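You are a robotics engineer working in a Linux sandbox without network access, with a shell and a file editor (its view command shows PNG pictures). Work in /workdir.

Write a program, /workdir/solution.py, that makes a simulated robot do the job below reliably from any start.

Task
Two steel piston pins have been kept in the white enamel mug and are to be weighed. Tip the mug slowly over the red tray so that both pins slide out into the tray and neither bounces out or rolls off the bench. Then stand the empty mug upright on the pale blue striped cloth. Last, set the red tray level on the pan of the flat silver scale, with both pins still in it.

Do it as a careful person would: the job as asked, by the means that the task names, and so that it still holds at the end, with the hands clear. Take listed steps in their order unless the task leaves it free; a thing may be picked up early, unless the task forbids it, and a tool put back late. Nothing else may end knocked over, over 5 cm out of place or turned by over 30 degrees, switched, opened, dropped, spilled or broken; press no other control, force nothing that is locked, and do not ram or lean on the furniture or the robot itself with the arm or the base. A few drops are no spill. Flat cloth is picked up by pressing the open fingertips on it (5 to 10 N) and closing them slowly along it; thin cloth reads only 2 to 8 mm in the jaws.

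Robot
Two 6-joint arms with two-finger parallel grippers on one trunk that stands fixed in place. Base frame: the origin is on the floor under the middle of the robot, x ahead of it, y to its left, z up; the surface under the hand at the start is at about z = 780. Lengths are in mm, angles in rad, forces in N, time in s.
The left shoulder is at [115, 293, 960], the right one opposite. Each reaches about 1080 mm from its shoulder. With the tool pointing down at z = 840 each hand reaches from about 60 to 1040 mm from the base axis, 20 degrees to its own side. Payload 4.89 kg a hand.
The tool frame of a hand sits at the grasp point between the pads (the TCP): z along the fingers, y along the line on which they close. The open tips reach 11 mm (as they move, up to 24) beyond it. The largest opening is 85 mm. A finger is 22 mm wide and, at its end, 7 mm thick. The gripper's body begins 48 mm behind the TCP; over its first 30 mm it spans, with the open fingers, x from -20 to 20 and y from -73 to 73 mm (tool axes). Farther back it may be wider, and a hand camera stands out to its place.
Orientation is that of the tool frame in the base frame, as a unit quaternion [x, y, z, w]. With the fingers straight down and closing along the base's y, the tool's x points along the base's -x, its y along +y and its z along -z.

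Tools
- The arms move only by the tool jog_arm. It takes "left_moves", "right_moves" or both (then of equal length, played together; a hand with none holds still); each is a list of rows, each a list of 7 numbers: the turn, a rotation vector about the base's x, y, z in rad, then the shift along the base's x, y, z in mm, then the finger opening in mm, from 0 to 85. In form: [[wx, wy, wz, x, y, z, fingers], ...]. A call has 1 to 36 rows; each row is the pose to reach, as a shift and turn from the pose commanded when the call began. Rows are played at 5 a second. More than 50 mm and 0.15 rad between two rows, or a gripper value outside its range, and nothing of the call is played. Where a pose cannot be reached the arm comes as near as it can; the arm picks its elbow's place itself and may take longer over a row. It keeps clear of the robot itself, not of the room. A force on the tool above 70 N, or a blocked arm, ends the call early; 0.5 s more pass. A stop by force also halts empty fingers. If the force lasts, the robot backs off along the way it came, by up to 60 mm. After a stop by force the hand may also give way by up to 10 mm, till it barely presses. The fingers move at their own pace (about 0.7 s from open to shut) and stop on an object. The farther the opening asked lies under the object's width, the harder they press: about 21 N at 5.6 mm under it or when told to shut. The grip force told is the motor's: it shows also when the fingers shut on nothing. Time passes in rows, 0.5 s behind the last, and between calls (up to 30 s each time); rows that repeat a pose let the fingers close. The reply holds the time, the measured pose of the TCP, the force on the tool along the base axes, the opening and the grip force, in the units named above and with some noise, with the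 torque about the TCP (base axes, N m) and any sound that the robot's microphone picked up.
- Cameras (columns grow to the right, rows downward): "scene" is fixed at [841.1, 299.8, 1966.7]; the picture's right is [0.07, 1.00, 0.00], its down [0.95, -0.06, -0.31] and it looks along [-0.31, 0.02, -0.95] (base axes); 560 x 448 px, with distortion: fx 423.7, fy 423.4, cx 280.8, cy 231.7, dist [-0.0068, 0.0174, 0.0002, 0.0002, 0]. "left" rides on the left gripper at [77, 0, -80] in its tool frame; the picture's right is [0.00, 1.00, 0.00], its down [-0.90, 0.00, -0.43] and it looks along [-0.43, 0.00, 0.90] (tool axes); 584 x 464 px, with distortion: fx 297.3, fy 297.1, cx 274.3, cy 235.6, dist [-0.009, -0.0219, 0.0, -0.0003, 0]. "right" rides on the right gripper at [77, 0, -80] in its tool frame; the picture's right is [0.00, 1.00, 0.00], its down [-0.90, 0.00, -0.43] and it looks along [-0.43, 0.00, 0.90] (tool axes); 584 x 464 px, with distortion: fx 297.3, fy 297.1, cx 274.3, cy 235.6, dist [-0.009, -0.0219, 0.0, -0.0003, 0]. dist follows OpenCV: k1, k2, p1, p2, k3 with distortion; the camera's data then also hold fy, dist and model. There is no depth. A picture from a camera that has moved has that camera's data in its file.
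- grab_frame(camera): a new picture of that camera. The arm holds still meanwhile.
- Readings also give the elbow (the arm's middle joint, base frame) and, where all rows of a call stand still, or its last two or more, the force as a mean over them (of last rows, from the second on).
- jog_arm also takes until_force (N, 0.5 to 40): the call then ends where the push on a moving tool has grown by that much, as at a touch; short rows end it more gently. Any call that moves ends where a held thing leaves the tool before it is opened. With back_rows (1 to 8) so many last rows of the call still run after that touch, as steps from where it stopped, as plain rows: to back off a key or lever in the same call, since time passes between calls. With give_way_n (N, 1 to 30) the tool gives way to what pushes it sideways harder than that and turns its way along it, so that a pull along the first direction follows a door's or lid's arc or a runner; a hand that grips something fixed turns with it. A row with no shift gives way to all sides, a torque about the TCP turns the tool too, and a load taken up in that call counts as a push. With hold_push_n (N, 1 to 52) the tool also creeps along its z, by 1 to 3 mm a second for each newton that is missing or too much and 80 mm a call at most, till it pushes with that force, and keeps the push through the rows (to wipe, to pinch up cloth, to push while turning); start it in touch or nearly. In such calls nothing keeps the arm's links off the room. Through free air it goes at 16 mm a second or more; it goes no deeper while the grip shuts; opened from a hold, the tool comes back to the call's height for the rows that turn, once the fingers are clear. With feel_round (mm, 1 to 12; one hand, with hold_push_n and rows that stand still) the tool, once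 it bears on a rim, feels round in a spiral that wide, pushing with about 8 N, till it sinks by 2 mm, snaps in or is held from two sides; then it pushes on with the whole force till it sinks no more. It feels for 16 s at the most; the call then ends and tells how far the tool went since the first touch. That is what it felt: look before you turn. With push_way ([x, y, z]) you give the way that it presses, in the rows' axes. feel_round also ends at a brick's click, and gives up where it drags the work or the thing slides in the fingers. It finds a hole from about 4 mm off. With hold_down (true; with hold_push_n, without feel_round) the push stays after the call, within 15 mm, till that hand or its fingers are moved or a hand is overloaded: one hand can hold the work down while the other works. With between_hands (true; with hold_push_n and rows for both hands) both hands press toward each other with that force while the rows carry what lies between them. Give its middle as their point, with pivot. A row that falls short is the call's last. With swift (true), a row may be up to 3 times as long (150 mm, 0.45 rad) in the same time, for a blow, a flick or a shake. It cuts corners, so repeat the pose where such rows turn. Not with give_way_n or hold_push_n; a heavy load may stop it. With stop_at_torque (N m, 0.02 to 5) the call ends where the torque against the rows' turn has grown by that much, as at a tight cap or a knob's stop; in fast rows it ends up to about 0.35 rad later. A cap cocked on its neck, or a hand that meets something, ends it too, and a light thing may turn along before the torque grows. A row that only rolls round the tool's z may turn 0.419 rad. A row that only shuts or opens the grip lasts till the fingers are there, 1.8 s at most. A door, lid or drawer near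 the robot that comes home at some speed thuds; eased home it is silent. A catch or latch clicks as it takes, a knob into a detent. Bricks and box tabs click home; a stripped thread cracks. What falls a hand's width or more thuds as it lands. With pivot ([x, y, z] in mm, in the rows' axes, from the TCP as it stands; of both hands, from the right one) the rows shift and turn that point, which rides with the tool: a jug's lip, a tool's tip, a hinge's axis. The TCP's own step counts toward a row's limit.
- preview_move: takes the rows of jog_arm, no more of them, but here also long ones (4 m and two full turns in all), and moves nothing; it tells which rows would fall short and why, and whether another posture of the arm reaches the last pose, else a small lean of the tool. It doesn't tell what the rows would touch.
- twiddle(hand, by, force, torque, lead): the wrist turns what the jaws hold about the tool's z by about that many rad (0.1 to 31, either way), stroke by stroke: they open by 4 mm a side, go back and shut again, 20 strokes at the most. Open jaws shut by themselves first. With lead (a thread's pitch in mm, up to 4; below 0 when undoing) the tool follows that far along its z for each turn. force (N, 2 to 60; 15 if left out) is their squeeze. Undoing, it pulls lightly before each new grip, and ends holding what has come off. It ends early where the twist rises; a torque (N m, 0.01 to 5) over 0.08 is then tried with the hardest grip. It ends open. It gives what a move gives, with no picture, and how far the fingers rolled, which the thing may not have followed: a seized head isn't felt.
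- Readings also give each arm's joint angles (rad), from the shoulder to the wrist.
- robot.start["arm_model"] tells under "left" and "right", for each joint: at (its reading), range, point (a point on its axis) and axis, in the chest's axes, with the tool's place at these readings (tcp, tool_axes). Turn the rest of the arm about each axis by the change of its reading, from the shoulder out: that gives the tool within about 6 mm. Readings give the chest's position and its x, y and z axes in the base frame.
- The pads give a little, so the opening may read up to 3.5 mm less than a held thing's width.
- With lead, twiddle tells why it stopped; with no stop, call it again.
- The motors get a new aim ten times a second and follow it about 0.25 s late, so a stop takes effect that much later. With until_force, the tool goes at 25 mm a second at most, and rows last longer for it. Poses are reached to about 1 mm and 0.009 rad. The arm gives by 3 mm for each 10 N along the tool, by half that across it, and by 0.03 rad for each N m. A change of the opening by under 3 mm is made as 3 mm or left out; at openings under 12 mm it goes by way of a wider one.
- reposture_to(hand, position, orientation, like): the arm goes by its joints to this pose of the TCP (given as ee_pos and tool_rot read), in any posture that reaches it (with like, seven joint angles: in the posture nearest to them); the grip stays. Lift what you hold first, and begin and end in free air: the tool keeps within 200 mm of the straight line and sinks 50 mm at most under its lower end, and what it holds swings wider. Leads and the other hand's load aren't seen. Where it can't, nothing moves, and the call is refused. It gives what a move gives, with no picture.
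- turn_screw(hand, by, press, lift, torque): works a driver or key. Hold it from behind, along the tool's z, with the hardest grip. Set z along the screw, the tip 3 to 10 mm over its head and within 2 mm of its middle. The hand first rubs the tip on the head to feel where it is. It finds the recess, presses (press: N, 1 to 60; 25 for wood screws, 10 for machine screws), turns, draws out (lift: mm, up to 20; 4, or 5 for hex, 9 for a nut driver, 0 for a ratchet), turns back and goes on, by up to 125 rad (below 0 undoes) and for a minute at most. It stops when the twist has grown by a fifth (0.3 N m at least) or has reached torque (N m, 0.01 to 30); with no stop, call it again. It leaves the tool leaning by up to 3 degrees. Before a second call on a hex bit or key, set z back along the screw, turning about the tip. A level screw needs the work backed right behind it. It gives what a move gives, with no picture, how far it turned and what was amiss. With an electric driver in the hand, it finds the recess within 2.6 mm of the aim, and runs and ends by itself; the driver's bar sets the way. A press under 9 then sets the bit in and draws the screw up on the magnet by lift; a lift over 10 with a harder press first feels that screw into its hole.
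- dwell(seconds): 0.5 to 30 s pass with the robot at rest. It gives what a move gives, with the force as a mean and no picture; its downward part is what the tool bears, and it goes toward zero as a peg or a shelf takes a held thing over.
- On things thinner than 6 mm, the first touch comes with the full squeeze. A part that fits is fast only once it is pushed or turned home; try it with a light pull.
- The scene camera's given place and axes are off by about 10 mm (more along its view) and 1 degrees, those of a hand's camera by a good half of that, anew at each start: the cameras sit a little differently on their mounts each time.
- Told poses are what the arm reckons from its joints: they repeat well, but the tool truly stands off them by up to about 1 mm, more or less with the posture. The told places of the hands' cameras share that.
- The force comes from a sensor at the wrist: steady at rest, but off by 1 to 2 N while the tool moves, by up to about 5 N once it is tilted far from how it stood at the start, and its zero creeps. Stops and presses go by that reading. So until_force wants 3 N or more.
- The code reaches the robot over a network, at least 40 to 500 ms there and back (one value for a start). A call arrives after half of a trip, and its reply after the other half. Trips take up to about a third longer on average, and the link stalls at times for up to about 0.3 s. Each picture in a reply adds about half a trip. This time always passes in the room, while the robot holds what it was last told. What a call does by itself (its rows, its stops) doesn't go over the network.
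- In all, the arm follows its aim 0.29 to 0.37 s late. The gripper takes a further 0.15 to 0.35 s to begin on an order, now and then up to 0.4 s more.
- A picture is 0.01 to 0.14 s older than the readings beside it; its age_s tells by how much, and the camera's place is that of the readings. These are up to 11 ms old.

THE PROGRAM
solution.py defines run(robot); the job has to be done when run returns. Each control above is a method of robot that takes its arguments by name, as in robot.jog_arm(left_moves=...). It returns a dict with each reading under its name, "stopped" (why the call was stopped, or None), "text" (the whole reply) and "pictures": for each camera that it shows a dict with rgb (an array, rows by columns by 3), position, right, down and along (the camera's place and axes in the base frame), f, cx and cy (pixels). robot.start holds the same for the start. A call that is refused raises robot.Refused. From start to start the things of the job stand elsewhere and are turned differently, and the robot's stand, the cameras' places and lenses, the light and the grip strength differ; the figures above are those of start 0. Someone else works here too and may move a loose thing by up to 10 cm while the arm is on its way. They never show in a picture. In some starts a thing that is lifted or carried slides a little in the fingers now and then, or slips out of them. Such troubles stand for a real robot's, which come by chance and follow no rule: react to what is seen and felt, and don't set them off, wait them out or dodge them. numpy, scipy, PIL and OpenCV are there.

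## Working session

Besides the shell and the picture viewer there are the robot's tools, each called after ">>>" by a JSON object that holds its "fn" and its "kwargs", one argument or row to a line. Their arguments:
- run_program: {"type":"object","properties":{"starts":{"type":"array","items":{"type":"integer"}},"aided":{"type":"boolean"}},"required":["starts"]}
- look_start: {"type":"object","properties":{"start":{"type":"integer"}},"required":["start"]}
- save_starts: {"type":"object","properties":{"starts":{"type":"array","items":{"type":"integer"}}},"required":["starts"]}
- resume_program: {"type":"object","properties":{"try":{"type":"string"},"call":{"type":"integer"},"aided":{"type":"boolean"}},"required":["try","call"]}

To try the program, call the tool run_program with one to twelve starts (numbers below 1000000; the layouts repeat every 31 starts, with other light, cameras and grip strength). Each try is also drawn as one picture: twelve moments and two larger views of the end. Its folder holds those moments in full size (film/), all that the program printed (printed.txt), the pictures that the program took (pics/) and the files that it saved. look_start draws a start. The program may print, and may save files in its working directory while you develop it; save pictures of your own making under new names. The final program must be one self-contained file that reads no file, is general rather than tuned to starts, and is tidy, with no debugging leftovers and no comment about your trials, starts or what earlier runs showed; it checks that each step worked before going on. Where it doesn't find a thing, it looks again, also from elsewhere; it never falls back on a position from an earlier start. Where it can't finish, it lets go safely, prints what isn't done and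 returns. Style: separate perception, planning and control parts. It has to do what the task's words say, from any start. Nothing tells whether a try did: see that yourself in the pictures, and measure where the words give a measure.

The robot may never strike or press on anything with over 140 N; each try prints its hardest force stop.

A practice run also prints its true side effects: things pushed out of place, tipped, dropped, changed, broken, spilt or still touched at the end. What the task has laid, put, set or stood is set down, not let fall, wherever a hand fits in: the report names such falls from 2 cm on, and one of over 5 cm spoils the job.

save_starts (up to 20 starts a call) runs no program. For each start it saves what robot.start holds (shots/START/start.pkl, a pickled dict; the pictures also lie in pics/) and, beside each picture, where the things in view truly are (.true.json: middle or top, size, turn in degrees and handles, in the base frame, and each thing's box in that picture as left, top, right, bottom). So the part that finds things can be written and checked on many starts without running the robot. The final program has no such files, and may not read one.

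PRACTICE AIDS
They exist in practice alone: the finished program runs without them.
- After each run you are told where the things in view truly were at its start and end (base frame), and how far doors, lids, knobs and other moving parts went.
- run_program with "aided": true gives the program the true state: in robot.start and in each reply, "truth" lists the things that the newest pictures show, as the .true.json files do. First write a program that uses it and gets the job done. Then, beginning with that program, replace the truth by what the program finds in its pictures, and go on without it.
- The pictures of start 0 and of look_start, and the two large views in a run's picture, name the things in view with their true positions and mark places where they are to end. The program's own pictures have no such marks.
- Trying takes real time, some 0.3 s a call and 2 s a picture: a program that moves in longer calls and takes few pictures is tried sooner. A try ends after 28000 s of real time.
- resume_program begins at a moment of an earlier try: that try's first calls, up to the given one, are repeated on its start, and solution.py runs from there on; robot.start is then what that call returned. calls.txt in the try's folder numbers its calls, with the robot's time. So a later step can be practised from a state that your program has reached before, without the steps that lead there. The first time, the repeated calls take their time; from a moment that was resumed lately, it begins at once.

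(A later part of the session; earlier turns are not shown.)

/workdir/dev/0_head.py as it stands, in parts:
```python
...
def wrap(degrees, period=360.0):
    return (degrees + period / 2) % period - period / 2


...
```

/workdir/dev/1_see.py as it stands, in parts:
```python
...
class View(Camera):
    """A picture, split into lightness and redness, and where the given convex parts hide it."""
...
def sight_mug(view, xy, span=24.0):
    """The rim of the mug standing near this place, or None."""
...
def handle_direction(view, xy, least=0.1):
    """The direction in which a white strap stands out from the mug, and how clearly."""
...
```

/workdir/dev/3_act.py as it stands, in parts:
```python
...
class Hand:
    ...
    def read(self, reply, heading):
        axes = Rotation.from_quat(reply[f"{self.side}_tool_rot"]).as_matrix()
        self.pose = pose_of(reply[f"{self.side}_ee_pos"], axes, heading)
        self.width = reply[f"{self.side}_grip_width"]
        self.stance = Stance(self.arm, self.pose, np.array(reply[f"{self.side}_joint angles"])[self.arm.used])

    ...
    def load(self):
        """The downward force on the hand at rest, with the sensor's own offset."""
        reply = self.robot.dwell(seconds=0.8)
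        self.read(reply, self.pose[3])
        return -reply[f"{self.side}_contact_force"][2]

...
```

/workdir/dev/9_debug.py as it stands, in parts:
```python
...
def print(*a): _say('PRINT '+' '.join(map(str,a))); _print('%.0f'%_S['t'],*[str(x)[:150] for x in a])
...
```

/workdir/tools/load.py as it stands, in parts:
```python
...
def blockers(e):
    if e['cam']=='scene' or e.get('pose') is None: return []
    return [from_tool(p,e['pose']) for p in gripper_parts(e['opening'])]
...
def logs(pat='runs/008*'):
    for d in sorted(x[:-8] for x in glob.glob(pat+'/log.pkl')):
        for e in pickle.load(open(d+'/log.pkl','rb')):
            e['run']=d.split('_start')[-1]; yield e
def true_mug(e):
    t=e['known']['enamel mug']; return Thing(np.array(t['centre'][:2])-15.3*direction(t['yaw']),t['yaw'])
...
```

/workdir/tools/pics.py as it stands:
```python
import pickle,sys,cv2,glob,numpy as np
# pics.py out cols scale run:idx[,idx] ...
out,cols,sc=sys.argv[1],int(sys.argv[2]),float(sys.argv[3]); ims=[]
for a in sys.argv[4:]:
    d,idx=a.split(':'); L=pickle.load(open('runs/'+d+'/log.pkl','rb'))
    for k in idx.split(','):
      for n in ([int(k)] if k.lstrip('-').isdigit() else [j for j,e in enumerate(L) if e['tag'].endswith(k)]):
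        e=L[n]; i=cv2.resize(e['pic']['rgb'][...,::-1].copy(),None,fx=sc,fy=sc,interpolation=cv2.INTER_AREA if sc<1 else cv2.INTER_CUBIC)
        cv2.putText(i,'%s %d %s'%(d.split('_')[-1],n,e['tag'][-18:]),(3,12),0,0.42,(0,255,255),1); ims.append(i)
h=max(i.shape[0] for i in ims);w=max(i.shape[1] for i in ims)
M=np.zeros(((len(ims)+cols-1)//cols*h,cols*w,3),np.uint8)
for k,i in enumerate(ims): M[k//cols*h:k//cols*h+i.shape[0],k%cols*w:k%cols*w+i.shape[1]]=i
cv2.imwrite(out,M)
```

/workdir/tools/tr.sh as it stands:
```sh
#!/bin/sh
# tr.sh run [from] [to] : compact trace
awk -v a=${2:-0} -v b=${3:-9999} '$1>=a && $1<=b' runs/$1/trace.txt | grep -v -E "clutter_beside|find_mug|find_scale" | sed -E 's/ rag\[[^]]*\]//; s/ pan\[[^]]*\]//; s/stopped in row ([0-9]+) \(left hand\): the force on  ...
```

>>> {"fn": "run_program", "kwargs": {
  "starts": [44,41,62,63,64,65],
  "aided": true
}}

```text
start 44: the program ran to its end; ended at 288 s after 142 calls; force stops 0; side effects: none; picture: runs/021_start44/film.png
truly, at the start (base frame, mm): enamel mug middle [340.0, 325.0, 820.0], turned -90.0 degrees; red reject tray middle [342.0, 539.0, 802.0], turned 77.0 degrees; steel piston pin middle [324.0, 340.0, 817.0], turned -90.0 degrees; steel piston pin middle [356.0, 340.0, 817.0], turned -90.0 degrees; cotton rag middle [363.0, 98.0, 781.0], its own corners [[256.0, 195.0, 781.0], [264.0, -3.0, 781.0], [463.0, 5.0, 781.0], [455.0, 202.0, 781.0]], 100% lying open; bench scale pan top [818.0, 325.0, 798.0], turned -90.0 degrees; red stop knob middle [538.0, 459.0, 852.0], slid to 0.0 (shut 0.0, open 7.0); green start button middle [538.0, 525.0, 826.0], slid to -0.0 (shut 0.0, open 2.0); extractor switch middle [535.0, 392.0, 834.0], turned to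 40.0 degrees (shut -40.0, open 40.0); grade dial middle [535.0, 328.0, 834.0], turned to -45.0 degrees (shut -45.0, open 45.0); blue reset button middle [538.0, 269.0, 826.0], slid to -0.0 (shut 0.0, open 2.0)
truly, at the end (base frame, mm): enamel mug middle [424.0, 354.0, 820.0], turned -144.0 degrees; red reject tray middle [342.0, 539.0, 802.0], turned 77.0 degrees; steel piston pin middle [385.0, 540.0, 797.0], turned 171.0 degrees; steel piston pin middle [312.0, 563.0, 797.0], turned -169.0 degrees; cotton rag middle [363.0, 98.0, 781.0], its own corners [[256.0, 195.0, 781.0], [264.0, -3.0, 781.0], [463.0, 5.0, 781.0], [455.0, 202.0, 781.0]], 100% lying open; bench scale pan top [818.0, 325.0, 798.0], turned -90.0 degrees; red stop knob middle [538.0, 459.0, 852.0], slid to -0.0 (shut 0.0, open 7.0); extractor switch middle [535.0, 392.0, 834.0], turned to 40.0 degrees (shut -40.0, open 40.0); green start button middle [538.0, 525.0, 826.0], slid to -0.0 (shut 0.0, open 2.0); grade dial middle [535.0, 328.0, 834.0], turned to -45.0 degrees (shut -45.0, open 45.0); blue reset button middle [538.0, 269.0, 826.0], slid to -0.0 (shut 0.0, open 2.0); computer mouse middle [685.0, 500.0, 802.0], turned -78.0 degrees; small cleaning brush middle [640.0, 300.0, 797.0], turned -90.0 degrees; blue mouse mat middle [725.0, 543.0, 781.0], turned -78.0 degrees; rubber stamp middle [630.0, 209.0, 819.0], turned -90.0 degrees; bench scale tare button middle [714.0, 270.0, 799.0], slid to -0.0 (shut 0.0, open 2.0)
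truly, parts that move: red stop knob slides from 0 (shut) to 7 (open) mm: 0 at the start, 0 to 0.2 on the way, -0 at the end; green start button slides from 0 (shut) to 2 (open) mm: -0 at the start, -0 to -0 on the way, -0 at the end; extractor switch turns from -40 (shut) to 40 (open) degrees: 40 at the start, 40 to 40 on the way, 40 at the end; grade dial turns from -45 (shut) to 45 (open) degrees: -45 at the start, -45 to -45 on the way, -45 at the end; blue reset button slides from 0 (shut) to 2 (open) mm: -0 at the start, -0 to -0 on the way, -0 at the end; bench scale tare button slides from 0 (shut) to 2 (open) mm: -0 at the start, -0 to -0 on the way, -0 at the end
109 laid at [424. 344.] 217
133 Setback: the hand fell short of its aim.
162 Setback: the hand fell short of its aim.
192 Setback: the hand fell short of its aim.
221 Setback: the hand fell short of its aim.
250 Setback: the hand fell short of its aim.
279 Setback: the hand fell short of its aim.
288 False

start 41: the program ran to its end; ended at 185 s after 79 calls; force stops 0; side effects: none; picture: runs/021_start41/film.png
truly, at the start (base frame, mm): enamel mug middle [340.0, 375.0, 820.0], turned -90.0 degrees; red reject tray middle [311.0, 822.0, 802.0], turned -25.0 degrees; steel piston pin middle [324.0, 390.0, 817.0], turned -90.0 degrees; steel piston pin middle [356.0, 390.0, 817.0], turned -90.0 degrees; cotton rag middle [363.0, 148.0, 781.0], its own corners [[256.0, 245.0, 781.0], [264.0, 47.0, 781.0], [463.0, 55.0, 781.0], [455.0, 252.0, 781.0]], 100% lying open; bench scale pan top [818.0, 375.0, 798.0], turned -90.0 degrees; red stop knob middle [538.0, 509.0, 852.0], slid to 0.0 (shut 0.0, open 7.0); extractor switch middle [535.0, 442.0, 834.0], turned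 to 40.0 degrees (shut -40.0, open 40.0); green start button middle [538.0, 575.0, 826.0], slid to -0.0 (shut 0.0, open 2.0); grade dial middle [535.0, 378.0, 834.0], turned to -45.0 degrees (shut -45.0, open 45.0); blue reset button middle [538.0, 319.0, 826.0], slid to -0.0 (shut 0.0, open 2.0); small cleaning brush middle [640.0, 350.0, 797.0], turned -90.0 degrees
truly, at the end (base frame, mm): enamel mug middle [335.0, 127.0, 821.0], turned 115.0 degrees; red reject tray middle [311.0, 822.0, 802.0], turned -25.0 degrees; steel piston pin middle [337.0, 800.0, 797.0], turned -120.0 degrees; steel piston pin middle [353.0, 831.0, 797.0], turned -116.0 degrees; cotton rag middle [339.0, 118.0, 781.0], its own corners [[227.0, 208.0, 781.0], [246.0, 12.0, 781.0], [444.0, 30.0, 781.0], [424.0, 227.0, 781.0]], 100% lying open; bench scale pan top [818.0, 375.0, 798.0], turned -90.0 degrees; blue reset button middle [538.0, 319.0, 826.0], slid to -0.0 (shut 0.0, open 2.0); grade dial middle [535.0, 378.0, 834.0], turned to -45.0 degrees (shut -45.0, open 45.0); ink pad middle [600.0, 160.0, 788.0], turned -90.0 degrees; rubber stamp middle [630.0, 259.0, 819.0], turned -90.0 degrees; extractor switch middle [535.0, 442.0, 834.0], turned to 40.0 degrees (shut -40.0, open 40.0); white lot card middle [555.0, -10.0, 781.0], turned -87.0 degrees
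truly, parts that move: red stop knob slides from 0 (shut) to 7 (open) mm: 0 at the start, 0 to 0 on the way, 0 at the end; extractor switch turns from -40 (shut) to 40 (open) degrees: 40 at the start, 40 to 40 on the way, 40 at the end; green start button slides from 0 (shut) to 2 (open) mm: -0 at the start, -0 to -0 on the way, -0 at the end; grade dial turns from -45 (shut) to 45 (open) degrees: -45 at the start, -45 to -45 on the way, -45 at the end; blue reset button slides from 0 (shut) to 2 (open) mm: -0 at the start, -0 to -0 on the way, -0 at the end; bench scale tare button slides from 0 (shut) to 2 (open) mm: -0 at the start, -0 to -0 on the way, -0 at the end
109 laid at [407. 208.] 228
185 True

start 62: the program ran to its end; ended at 217 s after 94 calls; force stops 0; side effects: none; picture: runs/021_start62/film.png
truly, at the start (base frame, mm): enamel mug middle [390.0, 325.0, 820.0], turned -90.0 degrees; red reject tray middle [432.0, 769.0, 802.0], turned -3.0 degrees; steel piston pin middle [374.0, 340.0, 817.0], turned -90.0 degrees; steel piston pin middle [406.0, 340.0, 817.0], turned -90.0 degrees; cotton rag middle [413.0, 98.0, 781.0], its own corners [[306.0, 195.0, 781.0], [314.0, -3.0, 781.0], [513.0, 5.0, 781.0], [505.0, 202.0, 781.0]], 100% lying open; bench scale pan top [868.0, 325.0, 798.0], turned -90.0 degrees; red stop knob middle [588.0, 459.0, 852.0], slid to 0.0 (shut 0.0, open 7.0); green start button middle [588.0, 525.0, 826.0], slid to -0.0 (shut 0.0, open 2.0); extractor switch middle [585.0, 393.0, 834.0], turned to 40.0 degrees (shut -40.0, open 40.0); grade dial middle [585.0, 328.0, 834.0], turned to -45.0 degrees (shut -45.0, open 45.0)
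truly, at the end (base frame, mm): enamel mug middle [400.0, 86.0, 821.0], turned -147.0 degrees; red reject tray middle [432.0, 769.0, 802.0], turned -3.0 degrees; steel piston pin middle [463.0, 750.0, 797.0], turned 86.0 degrees; steel piston pin middle [462.0, 781.0, 797.0], turned 89.0 degrees; cotton rag middle [413.0, 98.0, 781.0], its own corners [[306.0, 195.0, 781.0], [314.0, -3.0, 781.0], [513.0, 5.0, 781.0], [505.0, 202.0, 781.0]], 100% lying open; bench scale pan top [868.0, 325.0, 798.0], turned -90.0 degrees; blue reset button middle [588.0, 269.0, 826.0], slid to -0.0 (shut 0.0, open 2.0); grade dial middle [585.0, 328.0, 834.0], turned to -45.0 degrees (shut -45.0, open 45.0); ink pad middle [650.0, 110.0, 788.0], turned -90.0 degrees; extractor switch middle [585.0, 393.0, 834.0], turned to 40.0 degrees (shut -40.0, open 40.0); rubber stamp middle [680.0, 209.0, 819.0], turned -90.0 degrees; red stop knob middle [588.0, 459.0, 852.0], slid to 0.0 (shut 0.0, open 7.0); white lot card middle [605.0, -60.0, 781.0], turned -87.0 degrees; small cleaning brush middle [690.0, 300.0, 797.0], turned -90.0 degrees
truly, parts that move: red stop knob slides from 0 (shut) to 7 (open) mm: 0 at the start, 0 to 0 on the way, 0 at the end; green start button slides from 0 (shut) to 2 (open) mm: -0 at the start, -0 to -0 on the way, -0 at the end; extractor switch turns from -40 (shut) to 40 (open) degrees: 40 at the start, 40 to 40 on the way, 40 at the end; grade dial turns from -45 (shut) to 45 (open) degrees: -45 at the start, -45 to -45 on the way, -45 at the end; blue reset button slides from 0 (shut) to 2 (open) mm: -0 at the start, -0 to -0 on the way, -0 at the end; bench scale tare button slides from 0 (shut) to 2 (open) mm: -0 at the start, -0 to -0 on the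 way, -0 at the end
104 laid at [373. 212.] 331
217 True

start 63: the program ran to its end; ended at 194 s after 89 calls; force stops 0; side effects: none; picture: runs/021_start63/film.png
truly, at the start (base frame, mm): enamel mug middle [390.0, 375.0, 820.0], turned -90.0 degrees; red reject tray middle [460.0, 682.0, 802.0], turned -98.0 degrees; steel piston pin middle [374.0, 390.0, 817.0], turned -90.0 degrees; steel piston pin middle [406.0, 390.0, 817.0], turned -90.0 degrees; cotton rag middle [413.0, 148.0, 781.0], its own corners [[306.0, 245.0, 781.0], [314.0, 47.0, 781.0], [513.0, 55.0, 781.0], [505.0, 252.0, 781.0]], 100% lying open; bench scale pan top [868.0, 375.0, 798.0], turned -90.0 degrees; red stop knob middle [588.0, 509.0, 852.0], slid to 0.0 (shut 0.0, open 7.0); green start button middle [588.0, 575.0, 826.0], slid to -0.0 (shut 0.0, open 2.0); extractor switch middle [585.0, 442.0, 834.0], turned to 40.0 degrees (shut -40.0, open 40.0); white lot card middle [605.0, -10.0, 781.0], turned -87.0 degrees; ink pad middle [650.0, 160.0, 788.0], turned -90.0 degrees
truly, at the end (base frame, mm): enamel mug middle [416.0, 130.0, 821.0], turned -90.0 degrees; red reject tray middle [460.0, 682.0, 802.0], turned -98.0 degrees; steel piston pin middle [443.0, 649.0, 797.0], turned 169.0 degrees; steel piston pin middle [485.0, 637.0, 797.0], turned 175.0 degrees; cotton rag middle [413.0, 148.0, 781.0], its own corners [[306.0, 245.0, 781.0], [314.0, 47.0, 781.0], [513.0, 55.0, 781.0], [505.0, 252.0, 781.0]], 100% lying open; bench scale pan top [868.0, 375.0, 798.0], turned -90.0 degrees; blue reset button middle [588.0, 319.0, 826.0], slid to -0.0 (shut 0.0, open 2.0); grade dial middle [585.0, 378.0, 834.0], turned to -45.0 degrees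 (shut -45.0, open 45.0); ink pad middle [650.0, 160.0, 788.0], turned -90.0 degrees; extractor switch middle [585.0, 442.0, 834.0], turned to 40.0 degrees (shut -40.0, open 40.0); rubber stamp middle [680.0, 259.0, 819.0], turned -90.0 degrees; white lot card middle [605.0, -10.0, 781.0], turned -87.0 degrees; red stop knob middle [588.0, 509.0, 852.0], slid to 0.0 (shut 0.0, open 7.0); small cleaning brush middle [690.0, 350.0, 797.0], turned -90.0 degrees
truly, parts that move: red stop knob slides from 0 (shut) to 7 (open) mm: 0 at the start, 0 to 0 on the way, 0 at the end; green start button slides from 0 (shut) to 2 (open) mm: -0 at the start, -0 to -0 on the way, -0 at the end; extractor switch turns from -40 (shut) to 40 (open) degrees: 40 at the start, 40 to 40 on the way, 40 at the end; grade dial turns from -45 (shut) to 45 (open) degrees: -45 at the start, -45 to -45 on the way, -45 at the end; blue reset button slides from 0 (shut) to 2 (open) mm: -0 at the start, -0 to -0 on the way, -0 at the end; bench scale tare button slides from 0 (shut) to 2 (open) mm: -0 at the start, -0 to -0 on the way, -0 at the end
94 laid at [429. 406.] 176
194 True

start 64: the program ran to its end; ended at 333 s after 145 calls; force stops 0; side effects: mug tipped; mug was dropped, not set down; picture: runs/021_start64/film.png
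truly, at the start (base frame, mm): enamel mug middle [340.0, 325.0, 820.0], turned -90.0 degrees; red reject tray middle [379.0, 697.0, 802.0], turned 71.0 degrees; steel piston pin middle [324.0, 340.0, 817.0], turned -90.0 degrees; steel piston pin middle [356.0, 340.0, 817.0], turned -90.0 degrees; cotton rag middle [363.0, 98.0, 781.0], its own corners [[256.0, 195.0, 781.0], [264.0, -3.0, 781.0], [463.0, 5.0, 781.0], [455.0, 202.0, 781.0]], 100% lying open; bench scale pan top [818.0, 325.0, 798.0], turned -90.0 degrees; red stop knob middle [538.0, 459.0, 852.0], slid to 0.0 (shut 0.0, open 7.0); green start button middle [538.0, 525.0, 826.0], slid to -0.0 (shut 0.0, open 2.0); extractor switch middle [535.0, 392.0, 834.0], turned to 40.0 degrees (shut -40.0, open 40.0); grade dial middle [535.0, 328.0, 834.0], turned to -45.0 degrees (shut -45.0, open 45.0); blue reset button middle [538.0, 269.0, 826.0], slid to -0.0 (shut 0.0, open 2.0)
truly, at the end (base frame, mm): enamel mug middle [309.0, 405.0, 815.0], turned -111.0 degrees; red reject tray middle [379.0, 697.0, 802.0], turned 71.0 degrees; steel piston pin middle [346.0, 675.0, 797.0], turned -20.0 degrees; steel piston pin middle [381.0, 658.0, 797.0], turned -13.0 degrees; cotton rag middle [363.0, 98.0, 781.0], its own corners [[256.0, 195.0, 781.0], [264.0, -3.0, 781.0], [463.0, 5.0, 781.0], [455.0, 202.0, 781.0]], 100% lying open; bench scale pan top [818.0, 325.0, 798.0], turned -90.0 degrees; red stop knob middle [538.0, 459.0, 852.0], slid to 0.0 (shut 0.0, open 7.0); extractor switch middle [535.0, 392.0, 834.0], turned to 40.0 degrees (shut -40.0, open 40.0); grade dial middle [535.0, 328.0, 834.0], turned to -45.0 degrees (shut -45.0, open 45.0); green start button middle [538.0, 525.0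, 826.0], slid to -0.0 (shut 0.0, open 2.0); blue reset button middle [538.0, 269.0, 826.0], slid to -0.0 (shut 0.0, open 2.0); small cleaning brush middle [640.0, 300.0, 797.0], turned -90.0 degrees; rubber stamp middle [630.0, 209.0, 819.0], turned -90.0 degrees; computer mouse middle [685.0, 500.0, 802.0], turned -78.0 degrees
truly, parts that move: red stop knob slides from 0 (shut) to 7 (open) mm: 0 at the start, 0 to 0 on the way, 0 at the end; green start button slides from 0 (shut) to 2 (open) mm: -0 at the start, -0 to -0 on the way, -0 at the end; extractor switch turns from -40 (shut) to 40 (open) degrees: 40 at the start, 40 to 40 on the way, 40 at the end; grade dial turns from -45 (shut) to 45 (open) degrees: -45 at the start, -45 to -45 on the way, -45 at the end; blue reset button slides from 0 (shut) to 2 (open) mm: -0 at the start, -0 to -0 on the way, -0 at the end; bench scale tare button slides from 0 (shut) to 2 (open) mm: -0 at the start, -0 to -0 on the way, -0 at the end; gauge plunger slides from 0 (shut) to 10 (open) mm: -0 at the start, -0 to -0 on the way, -0 at the end; keyboard drawer slides from 0 (shut) to 240 (open) mm: 0 at the start, 0 to 0 on the way, 0 at the end
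90 laid at [427. 420.] 291
222 Setback: the hand fell short of its aim.
248 Setback: the fallen mug is out of reach.
262 Setback: the hand fell short of its aim.
304 Setback: the hand fell short of its aim.
317 Setback: the hand fell short of its aim.
330 Setback: the hand fell short of its aim.
333 False

start 65: the program ran to its end; ended at 204 s after 90 calls; force stops 0; side effects: none; picture: runs/021_start65/film.png
truly, at the start (base frame, mm): enamel mug middle [340.0, 325.0, 820.0], turned -90.0 degrees; red reject tray middle [302.0, 811.0, 802.0], turned -172.0 degrees; steel piston pin middle [324.0, 340.0, 817.0], turned -90.0 degrees; steel piston pin middle [356.0, 340.0, 817.0], turned -90.0 degrees; cotton rag middle [363.0, 98.0, 781.0], its own corners [[256.0, 195.0, 781.0], [264.0, -3.0, 781.0], [463.0, 5.0, 781.0], [455.0, 202.0, 781.0]], 100% lying open; bench scale pan top [818.0, 325.0, 798.0], turned -90.0 degrees; red stop knob middle [538.0, 459.0, 852.0], slid to 0.0 (shut 0.0, open 7.0); ink pad middle [600.0, 110.0, 788.0], turned -90.0 degrees; extractor switch middle [535.0, 392.0, 834.0], turned to 40.0 degrees (shut -40.0, open 40.0); white lot card middle [555.0, -60.0, 781.0], turned -87.0 degrees; blue reset button middle [538.0, 269.0, 826.0], slid to -0.0 (shut 0.0, open 2.0); green start button middle [538.0, 525.0, 826.0], slid to -0.0 (shut 0.0, open 2.0); grade dial middle [535.0, 328.0, 834.0], turned to -45.0 degrees (shut -45.0, open 45.0); rubber stamp middle [630.0, 209.0, 819.0], turned -90.0 degrees; gauge needle middle [696.0, -210.0, 903.0], turned to -0.0 degrees (shut 0.0, open 342.0); dark piston middle [753.0, 20.0, 822.0], turned -15.0 degrees
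truly, at the end (base frame, mm): enamel mug middle [328.0, 81.0, 821.0], turned -105.0 degrees; red reject tray middle [302.0, 811.0, 802.0], turned -172.0 degrees; steel piston pin middle [289.0, 825.0, 797.0], turned -103.0 degrees; steel piston pin middle [280.0, 766.0, 797.0], turned 86.0 degrees; cotton rag middle [328.0, 97.0, 781.0], its own corners [[207.0, 174.0, 780.0], [248.0, -19.0, 781.0], [442.0, 21.0, 781.0], [402.0, 215.0, 781.0]], 100% lying open; bench scale pan top [818.0, 325.0, 798.0], turned -90.0 degrees; blue reset button middle [538.0, 269.0, 826.0], slid to -0.0 (shut 0.0, open 2.0); grade dial middle [535.0, 328.0, 834.0], turned to -45.0 degrees (shut -45.0, open 45.0); ink pad middle [600.0, 110.0, 788.0], turned -90.0 degrees; extractor switch middle [535.0, 392.0, 834.0], turned to 40.0 degrees (shut -40.0, open 40.0); rubber stamp middle [630.0, 209.0, 819.0], turned -90.0 degrees; red stop knob middle [538.0, 459.0, 852.0], slid to 0.0 (shut 0.0, open 7.0); white lot card middle [555.0, -60.0, 781.0], turned -87.0 degrees
truly, parts that move: red stop knob slides from 0 (shut) to 7 (open) mm: 0 at the start, 0 to 0 on the way, 0 at the end; extractor switch turns from -40 (shut) to 40 (open) degrees: 40 at the start, 40 to 40 on the way, 40 at the end; blue reset button slides from 0 (shut) to 2 (open) mm: -0 at the start, -0 to -0 on the way, -0 at the end; green start button slides from 0 (shut) to 2 (open) mm: -0 at the start, -0 to -0 on the way, -0 at the end; grade dial turns from -45 (shut) to 45 (open) degrees: -45 at the start, -45 to -45 on the way, -45 at the end; gauge needle turns from 0 (shut) to 342 (open) degrees: -0 at the start, -0 to -0 on the way, -0 at the end; bench scale tare button slides from 0 (shut) to 2 (open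) mm: -0 at the start, -0 to -0 on the way, -0 at the end
112 laid at [345. 128.] 181
130 Setback: the mug has left its place.
203 True
```

```bash
cd /workdir && for r in 44 ; do echo == $r; tools/tr.sh 021_start$r 45 165 | cut -c1-260 | sed -E 's/ (pin|tray)\[[^]]*\]//g'; done; for r in 41 65; do echo == $r; tools/tr.sh 021_start$r 105 400 | sed -E 's/ (pin|tray)\[[^]]*\]//g'| cut -c1-260 ; done
```

```text
== 44

 50.9 #23 pic8 close_on/watch [339,342,918,270,56,0] w80.1 mug[339,323,905,-90,0] | held=G(-6,52,p56,h0)
 50.9 #24 PREVIEW can_follow/send short: row 10,11,12 (row 10: the arm would meet the robot's body; short by 16.0 mm and 0.14 rad; 
 70.0 #29 pic9 hover_over_tray/watch [340,552,964,93,0,0] w80.1 mug[340,552,939,93,55] | held=G(-6,54,p55,h0) | tray_guess=(337,537,y75) | sight_tray=(340,537,y77) | mug_is_empty=False
 74.1 #31 pic10 tip/watch [344,479,903,92,-32,0] w80.1 mug[344,466,882,83,87] | held=G(-7,54,p55,h0)
 76.7 #33 pic11 tip/watch [343,486,872,93,-40,0] w80.1 mug[344,470,852,-89,95] | held=G(-7,54,p54,h0)
 81.6 #36 pic12 tip/watch [342,494,866,92,-50,-1] w80.1 mug[344,475,850,-86,105] | held=G(-7,54,p54,h0)
 86.5 #39 pic13 tip/watch [342,504,873,93,-60,0] w80.1 mug[343,482,860,-87,115] | held=G(-7,54,p54,h0)
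 97.4 #44 pic14 tip/watch [340,551,965,93,0,0] w80.1 mug[340,552,940,93,55] | held=G(-6,54,p55,h0) | mug_is_empty=True
 97.4 #45 PREVIEW can_follow/send short: row 8,9,10 (row 8: joint 6 at its end (1 is at the shoulder); short by 7.0 mm and 1.222 ra
 97.4 #46 PREVIEW can_follow/send short: row 8,9,10 (row 8: joint 6 at its end (1 is at the shoulder); short by 7.0 mm and 1.326 ra
 109.0 PRINT laid at [424. 344.] 217
 112.3 #52 pic15 locate_mug/inspect [378,439,1097,270,11,0] w85.1 mug[424,354,820,-144,0] | sight_mug=S(434.1,361.7,z780 m1.00)
 115.2 #54 pic16 locate_mug/inspect [434,421,1096,270,12,0] w85.1 mug[424,354,820,-144,0] | sight_mug=S(434.1,361.7,z780 m1.00) | find_cloth=None
 120.2 #56 pic17 stands_on_cloth/locate_cloth [363,148,1066,270,12,0] w85.1 mug[424,354,820,-144,0] | find_cloth=(360,96,y0)
 125.3 #59 pic18 locate_mug/inspect [435,422,1016,270,11,0] w85.1 mug[424,354,820,-144,0] | sight_mug=S(434.6,361.3,z780 m1.00) | plan_mug_grasp=[G(-5,51,p68,h0) R3[500,406,861,214,68,0]]
 130.7 #61 pic19 take/reach_for_standing [500,406,861,214,68,0] w85.1 mug[424,354,820,-144,0] | sight_mug=S(433.1,360.5,z780 m0.87)
 132.8 PRINT Setback: the hand fell short of its aim.
 134.4 #63 dwell let_go/load F[26.6,-8.0,5.4] T[0.47,0.04,-2.18] w85.1
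 144.9 #69 pic20 locate_mug/inspect [433,420,1096,270,12,0] w85.1 mug[424,354,820,-144,0] | sight_mug=S(434.1,361.4,z780 m1.00) | find_cloth=None
 149.6 #71 pic21 stands_on_cloth/locate_cloth [360,155,1066,270,12,0] w85.1 mug[424,354,820,-144,0] | find_cloth=(360,96,y0)
 154.9 #74 pic22 locate_mug/inspect [434,421,1017,270,11,0] w85.1 mug[424,354,820,-144,0] | sight_mug=S(434.5,361.1,z780 m1.00) | plan_mug_grasp=[G(-5,51,p68,h0) R3[500,406,861,214,68,0]]
 160.3 #76 pic23 take/reach_for_standing [500,405,861,215,68,0] w85.1 mug[424,354,820,-144,0] | sight_mug=S(433.5,360.7,z780 m0.83)
 162.3 PRINT Setback: the hand fell short of its aim.
 163.9 #78 dwell let_go/load F[30.7,1.6,7.1] T[0.48,-0.06,-1.77] w85.1
== 41

 108.7 PRINT laid at [407. 208.] 228
 111.7 #49 pic15 locate_mug/inspect [456,304,1096,270,11,0] w85.2 mug[399,208,821,-119,2] | sight_mug=S(407.1,223.0,z780 m1.00)
 114.9 #51 pic16 locate_mug/inspect [406,283,1096,270,12,0] w85.2 mug[399,208,821,-119,2] | sight_mug=S(407.2,222.5,z780 m1.00) | find_cloth=(332,112,y6)
 120.1 #54 pic17 locate_mug/inspect [407,282,1016,270,12,0] w85.2 mug[399,208,821,-119,2] | sight_mug=S(407.1,222.7,z780 m1.00) | plan_mug_grasp=[G(-6,53,p56,h-36) R3[347,183,878,33,56,0]] (3.1s)
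 134.0 #57 pic18 take/reach_for_standing [346,183,878,33,56,0] w85.2 mug[399,208,821,-119,2] | sight_mug=S(407.4,223.1,z780 m1.00)
 139.5 #60 pic19 take/close_on [402,220,833,33,56,0] w85.2 mug[404,216,821,-119,2] | held=G(-13,51,p54,h-36)
 146.3 #64 pic20 close_on/watch [402,220,918,33,56,0] w80.0 mug[408,215,898,-122,1] | held=G(-16,60,p55,h-36) | plan_look_past_mug=R4[332,402,930,270,50,0]
 159.4 #67 pic21 stand_on_cloth/watch [332,402,931,270,50,0] w80.0 mug[326,404,901,116,13] | held=G(-17,69,p63,h-36) | find_cloth=(340,116,y6) | plan_standing=[R3[340,133,934,270,63,0] 80]
 164.8 #69 pic22 set_down/watch [340,133,934,270,63,0] w80.0 mug[334,128,905,116,0] | held=G(-17,68,p63,h-36)
 167.5 #71 pic23 set_down/watch [340,133,873,270,63,0] w80.0 mug[335,128,845,116,0] | held=G(-17,68,p63,h-36)
 169.7 #72 dwell lower_until_borne/load F[-0.6,0.5,0.2] T[0.25,0.02,0.11] w80.0
 173.0 #73 STOP feel_to/send TOUCH r12 w80.0 z849.2
 174.7 #74 dwell lower_until_borne/load F[-1.1,0.5,2.5] T[0.2,0.03,0.13] w80.0
 184.6 #79 pic24 locate_mug/inspect [341,175,1096,270,12,0] w85.2 mug[335,127,821,115,0] | sight_mug=S(342.3,115.0,z780 m1.00) | find_cloth=(340,120,y6)
 184.6 PRINT True
== 65

 111.7 PRINT laid at [345. 128.] 181
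 115.8 #49 pic15 locate_mug/inspect [315,136,1096,270,12,0] w85.1 mug[269,112,821,-179,0] | sight_mug=S(285.2,111.1,z780 m1.00)
 118.9 #51 pic16 locate_mug/inspect [285,170,1096,270,11,0] w85.1 mug[269,112,821,-179,0] | sight_mug=S(285.0,111.0,z780 m1.00) | find_cloth=(328,96,y12)
 124.2 #54 pic17 locate_mug/inspect [286,171,1016,270,12,0] w85.1 mug[269,112,821,-179,0] | sight_mug=S(285.1,111.0,z780 m1.00) | plan_mug_grasp=[G(-5,51,p68,h0) R3[364,113,861,182,68,0]]
 130.3 #56 pic18 take/reach_for_standing [364,113,861,182,68,-1] w85.1 mug[269,112,821,-179,0] | sight_mug=None
 130.3 PRINT Setback: the mug has left its place.
 132.5 #57 dwell let_go/load F[-1.3,-0.5,-0.1] T[0.09,0.04,-0.09] w85.1
 144.3 #63 pic19 locate_mug/inspect [285,171,1096,270,11,0] w85.1 mug[269,112,821,-179,0] | sight_mug=S(285.1,110.8,z780 m1.00) | find_cloth=(328,96,y12)
 149.5 #66 pic20 locate_mug/inspect [285,170,1016,270,11,0] w85.1 mug[269,112,821,-179,0] | sight_mug=S(285.0,110.9,z780 m1.00) | plan_mug_grasp=[G(-5,51,p68,h0) R3[364,113,861,182,68,0]]
 155.7 #68 pic21 take/reach_for_standing [364,113,861,182,68,-1] w85.1 mug[269,112,821,-179,0] | sight_mug=S(283.2,111.5,z780 m0.80)
 161.3 #71 pic22 take/close_on [289,112,832,182,68,0] w85.1 mug[269,112,821,-179,0] | held=G(-4,50,p68,h0)
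 168.2 #75 pic23 close_on/watch [288,112,916,182,68,0] w79.9 mug[269,111,906,-178,0] | held=G(-3,49,p68,h0) | plan_look_past_mug=R4[403,376,930,255,50,0]
 177.4 #78 pic24 stand_on_cloth/watch [403,375,930,255,50,0] w79.9 mug[400,363,908,-105,17] | held=G(-4,57,p67,h0) | find_cloth=(332,96,y12) | plan_standing=[R4[333,100,922,255,67,0] 80]
 183.3 #80 pic25 set_down/watch [333,101,923,255,67,0] w79.9 mug[328,83,904,-105,0] | held=G(-4,57,p67,h0)
 186.2 #82 pic26 set_down/watch [334,100,862,255,67,0] w79.9 mug[329,82,844,-105,0] | held=G(-5,57,p67,h0)
 188.5 #83 dwell lower_until_borne/load F[-2.4,-0.9,-0.7] T[0.2,-0.12,0.29] w79.9
 191.8 #84 STOP feel_to/send TOUCH r12 w79.9 z838.6
 193.4 #85 dwell lower_until_borne/load F[-2.4,-0.9,1.0] T[0.2,-0.11,0.26] w79.9
 202.9 #90 pic27 locate_mug/inspect [333,155,1097,270,11,0] w85.1 mug[328,81,821,-105,0] | sight_mug=S(333.9,94.0,z780 m1.00) | find_cloth=(332,96,y12)
 202.9 PRINT True
```

```bash
cd /workdir && for r in 62 63; do echo == $r; tools/tr.sh 021_start$r 95 190 | sed -E 's/ (pin|tray)\[[^]]*\]//g'| cut -c1-240 ; done;  tools/tr.sh 021_start64 90 265 | sed -E 's/ (pin|tray)\[[^]]*\]//g'| cut -c1-240
```

```text
== 62

 95.4 #43 pic14 tip/watch [446,770,965,357,0,0] w80.1 mug[445,770,941,-1,68] | held=G(-7,51,p68,h0) | mug_is_empty=True
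 104.4 PRINT laid at [373. 212.] 331
 107.7 #48 SOUND inspect/send heard: thud
 107.7 #49 pic15 locate_mug/inspect [337,290,1097,270,11,0] w85.2 mug[305,301,846,-71,15] | sight_mug=None | fallen_mug_guess=[578.0,268.0]
 112.4 #51 pic16 inspect/look_for_fallen_mug [653,235,987,336,-34,0] w85.2 mug[380,265,815,-119,88] | sight_fallen_mug=None
 123.6 #54 pic17 inspect/look_for_fallen_mug [611,344,988,66,-33,0] w85.2 mug[380,265,815,-119,88] | sight_fallen_mug=None
 128.8 #56 pic18 inspect/look_for_fallen_mug [502,302,988,156,-34,0] w85.2 mug[380,265,815,-119,88] | sight_fallen_mug=None
 134.0 #58 pic19 inspect/look_for_fallen_mug [545,192,988,246,-33,0] w85.2 mug[380,265,815,-119,88] | sight_fallen_mug=None
 138.7 #60 pic20 locate_mug/wide_views [430,400,1200,180,0,0] w85.2 mug[380,265,815,-119,88] | mug_guesses=[(384,281,y0)]
 143.2 #62 pic21 locate_mug/inspect [384,340,1096,270,11,0] w85.2 mug[380,265,815,-119,88] | sight_mug=None | fallen_mug_guess=[383.0,280.0]
 154.3 #65 pic22 inspect/look_for_fallen_mug [461,308,988,20,-33,0] w85.2 mug[380,265,815,-119,88] | sight_fallen_mug=(387,277,y-31 FALLEN)
 166.2 #69 pic23 locate_mug/inspect [387,337,1016,270,11,0] w85.2 mug[380,265,815,-119,88] | sight_mug=None | fallen_mug_guess=[383.0,280.0]
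 170.8 #71 pic24 inspect/look_for_fallen_mug [454,238,988,329,-33,0] w85.2 mug[380,265,815,-119,88] | sight_fallen_mug=(386,278,y-30 FALLEN) | plan_fallen_grasp=[G(-5,51,p68,h0) R3[423,257,912,330,-20,0]]
 173.7 #73 pic25 take/reach_for_fallen [422,257,912,330,-20,0] w85.2 mug[380,265,815,-119,88] | sight_fallen_mug=(387,278,y-30 FALLEN)
 179.9 #76 pic26 take/close_on [397,273,827,330,-20,0] w85.2 mug[381,265,814,-119,88] | held=G(-5,52,p68,h0)
 186.0 #80 pic27 close_on/watch [396,272,912,330,-20,0] w81.6 mug[381,266,899,-119,88] | held=G(-5,52,p68,h0) | plan_look_past_mug=R4[416,390,930,270,50,0]
== 63

 98.7 #48 pic15 locate_mug/inspect [504,541,1096,270,12,0] w85.3 mug[359,427,820,-173,0] | sight_mug=None | fallen_mug_guess=[674.0,358.0]
 106.2 #50 pic16 inspect/look_for_fallen_mug [656,438,988,103,-33,0] w85.3 mug[359,427,820,-173,0] | sight_fallen_mug=None
 111.2 #52 pic17 inspect/look_for_fallen_mug [594,341,988,192,-34,0] w85.3 mug[359,427,820,-173,0] | sight_fallen_mug=None
 116.3 #54 pic18 inspect/look_for_fallen_mug [691,277,988,283,-33,0] w85.3 mug[359,427,820,-173,0] | sight_fallen_mug=None
 127.1 #57 pic19 inspect/look_for_fallen_mug [743,402,988,33,-34,0] w85.3 mug[359,427,820,-173,0] | sight_fallen_mug=None
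 133.9 #59 pic20 locate_mug/wide_views [430,400,1200,180,0,0] w85.3 mug[359,427,820,-173,0] | mug_guesses=[(378,428,y0) (572,37,y0) (563,328,y0)]
 138.5 #61 pic21 locate_mug/inspect [378,488,1096,270,12,0] w85.3 mug[359,427,820,-173,0] | sight_mug=S(374.3,427.6,z780 m1.00) | find_cloth=None
 143.1 #63 pic22 stands_on_cloth/locate_cloth [412,203,1066,270,11,0] w85.3 mug[359,427,820,-173,0] | find_cloth=(412,148,y0)
 148.1 #66 pic23 locate_mug/inspect [375,487,1016,270,11,0] w85.3 mug[359,427,820,-173,0] | sight_mug=S(374.5,427.4,z780 m1.00) | plan_mug_grasp=[G(-5,51,p68,h0) R3[453,438,861,187,68,0]]
 153.8 #68 pic24 take/reach_for_standing [453,437,861,187,68,0] w85.3 mug[359,427,820,-173,0] | sight_mug=S(373.9,427.4,z780 m0.98)
 158.8 #71 pic25 take/close_on [379,428,831,188,68,0] w85.3 mug[359,427,820,-173,0] | held=G(-5,50,p68,h0)
 165.2 #75 pic26 close_on/watch [379,428,917,188,68,0] w79.9 mug[359,425,906,-172,0] | held=G(-5,50,p68,h0) | plan_look_past_mug=R4[412,438,930,270,50,0]
 170.7 #77 pic27 stand_on_cloth/watch [412,437,930,270,50,0] w79.9 mug[412,421,913,-90,18] | held=G(-6,50,p68,h0) | find_cloth=(416,144,y0) | plan_standing=[R4[416,150,915,270,68,0] 80]
 176.4 #79 pic28 set_down/watch [416,151,915,270,68,0] w79.9 mug[416,131,904,-90,0] | held=G(-6,50,p68,h0)
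 178.6 #81 pic29 set_down/watch [416,151,856,270,68,0] w79.9 mug[415,131,844,-90,0] | held=G(-6,50,p68,h0)
 180.5 #82 dwell lower_until_borne/load F[-1.5,-1.1,-3.1] T[-0.22,-0.11,0.24] w79.9
 183.7 #83 STOP feel_to/send TOUCH r13 w79.9 z832.0
 185.2 #84 dwell lower_until_borne/load F[-2.1,-1.2,-1.0] T[-0.19,-0.11,0.3] w79.9

 92.0 #47 SOUND inspect/send heard: thud
 92.0 #48 pic15 locate_mug/inspect [496,465,1097,270,11,0] w85.3 mug[309,405,815,-111,88] | sight_mug=None | fallen_mug_guess=[293.0,421.0]
 95.6 #50 pic16 inspect/look_for_fallen_mug [273,341,988,256,-34,0] w85.3 mug[309,405,815,-111,88] | sight_fallen_mug=None
 100.0 #52 pic17 inspect/look_for_fallen_mug [361,375,988,326,-33,0] w85.3 mug[309,405,815,-111,88] | sight_fallen_mug=None
 112.5 #55 pic18 inspect/look_for_fallen_mug [339,489,988,56,-34,0] w85.3 mug[309,405,815,-111,88] | sight_fallen_mug=None
 116.2 #57 pic19 inspect/look_for_fallen_mug [339,489,988,56,-34,0] w85.3 mug[309,405,815,-111,88] | sight_fallen_mug=None
 122.3 #59 pic20 locate_mug/wide_views [430,400,1200,180,0,0] w85.3 mug[309,405,815,-111,88] | mug_guesses=[(528,7,y0) (590,145,y0)]
 126.5 #61 pic21 locate_mug/inspect [528,66,1097,270,11,0] w85.3 mug[309,405,815,-111,88] | sight_mug=None | fallen_mug_guess=[551.0,-74.0]
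 137.4 #64 pic22 inspect/look_for_fallen_mug [634,-74,989,0,-34,0] w85.3 mug[309,405,815,-111,88] | sight_fallen_mug=None
 142.3 #66 pic23 inspect/look_for_fallen_mug [550,9,988,90,-34,0] w85.3 mug[309,405,815,-111,88] | sight_fallen_mug=None
 147.2 #68 pic24 inspect/look_for_fallen_mug [468,-74,987,180,-34,0] w85.3 mug[309,405,815,-111,88] | sight_fallen_mug=None
 152.1 #70 pic25 inspect/look_for_fallen_mug [552,-157,988,270,-33,0] w85.3 mug[309,405,815,-111,88] | sight_fallen_mug=None
 156.4 #72 pic26 locate_mug/inspect [590,205,1097,270,12,0] w85.3 mug[309,405,815,-111,88] | sight_mug=None | fallen_mug_guess=[533.0,277.0]
 166.8 #75 pic27 inspect/look_for_fallen_mug [610,306,988,20,-33,0] w85.3 mug[309,405,815,-111,88] | sight_fallen_mug=None
 171.0 #77 pic28 inspect/look_for_fallen_mug [533,359,988,90,-34,0] w85.3 mug[309,405,815,-111,88] | sight_fallen_mug=None
 175.8 #79 pic29 inspect/look_for_fallen_mug [451,277,988,180,-33,0] w85.3 mug[309,405,815,-111,88] | sight_fallen_mug=None
 180.6 #81 pic30 inspect/look_for_fallen_mug [533,194,988,270,-34,0] w85.3 mug[309,405,815,-111,88] | sight_fallen_mug=None
 180.6 #82 pic31 locate_mug/wide_views [533,194,988,270,-34,0] w85.3 mug[309,405,815,-111,88] | mug_guesses=[(300,410,y0) (647,770,y0)]
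 185.5 #84 pic32 locate_mug/inspect [300,469,1097,270,12,0] w85.3 mug[309,405,815,-111,88] | sight_mug=None | fallen_mug_guess=[317.0,415.0]
 190.6 #86 pic33 inspect/look_for_fallen_mug [400,415,988,360,-34,0] w85.3 mug[309,405,815,-111,88] | sight_fallen_mug=None
 203.6 #89 pic34 inspect/look_for_fallen_mug [317,498,989,90,-34,0] w85.3 mug[309,405,815,-111,88] | sight_fallen_mug=None
 210.5 #91 pic35 inspect/look_for_fallen_mug [309,415,1007,180,-9,0] w85.3 mug[309,405,815,-111,88] | sight_fallen_mug=(311,416,y-200 FALLEN)
 216.4 #94 pic36 locate_mug/inspect [311,475,1016,270,12,0] w85.3 mug[309,405,815,-111,88] | sight_mug=None | fallen_mug_guess=[314.0,415.0]
 222.3 PRINT Setback: the hand fell short of its aim.
 223.7 #96 dwell let_go/load F[0.4,1.1,0.1] T[-0.14,0.1,-0.01] w85.3
 229.8 #100 pic37 locate_mug/inspect [311,475,1096,270,11,0] w85.3 mug[309,405,815,-111,88] | sight_mug=None | fallen_mug_guess=[314.0,415.0]
 235.7 #102 pic38 inspect/look_for_fallen_mug [307,420,1012,165,-9,0] w85.3 mug[309,405,815,-111,88] | sight_fallen_mug=(312,416,y160 FALLEN)
 241.8 #105 pic39 locate_mug/inspect [311,476,1016,270,12,0] w85.3 mug[309,405,815,-111,88] | sight_mug=None | fallen_mug_guess=[317.0,418.0]
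 247.8 #107 pic40 inspect/look_for_fallen_mug [310,421,1008,162,-9,0] w85.3 mug[309,405,815,-111,88] | sight_fallen_mug=(312,416,y160 FALLEN) | plan_fallen_grasp=None
 247.8 PRINT Setback: the fallen mug is out of reach.
 250.5 #108 dwell let_go/load F[0.3,1.0,0.3] T[-0.11,0.07,-0.02] w85.3
 256.7 #112 pic41 locate_mug/inspect [312,476,1096,270,11,0] w85.3 mug[309,405,815,-111,88] | sight_mug=None | fallen_mug_guess=[314.0,415.0]
 262.1 PRINT Setback: the hand fell short of its aim.
 263.5 #114 dwell let_go/load F[0.4,1.0,0.4] T[-0.11,0.1,-0.01] w85.3
```

```bash
cd /workdir && cat > tools/t_handle.py <<'EOF'
exec(open('tools/load.py').read())
import copy
out=[]
for e in list(logs('runs/01[47]*'))+list(logs('runs/021*')):
    if e['cam']!='left' or 'locate_mug' not in e['tag'] or 'wide' in e['tag'] or 'enamel mug' not in [t['name'] for t in e['truth']]: continue
    if e['known']['enamel mug'].get('tilt',0)>5: continue
    v=View(e['pic'],e['mount'],blockers(e)); m=true_mug(e)
    f=sight_mug(v,m.xy)
    if f is None: continue
    a=handle_direction(v,f.values[:2],0.55)
    w=copy.copy(v); w.light=np.exp(v.pale); w.white=1
    b=handle_direction(w,f.values[:2],0.55)
    out.append([m.xy[1]<240 and abs(m.xy[1]-e['known']['cotton rag']['centre'][1])<130,wrap(a[0]-m.yaw),a[1],wrap(b[0]-m.yaw),b[1]])
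o=np.array(out,float); np.set_printoptions(precision=2)
for k in (0,1):
    s=o[o[:,0]==k][:,1:]; print(k,len(s)); print(np.percentile(np.abs(s),(0,10,50,90,100),axis=0))
EOF
python3 tools/t_handle.py; python3 tools/pics.py view/a.png 4 0.6 021_start62:20,21,22,25 021_start64:15,20,31,35
```

```text
0 83
[[ 0.    0.1   0.    0.21]
 [ 0.    0.84  0.    1.43]
 [ 0.    0.95  0.    1.61]
 [ 1.5   1.04  1.    1.75]
 [41.5   1.07 17.    1.83]]
1 34
[[  0.     0.15   0.     0.48]
 [  0.     0.17   0.     0.5 ]
 [  1.25   0.19   1.     0.58]
 [102.     0.97 103.05   1.21]
 [127.5    1.13 127.5    1.44]]
```

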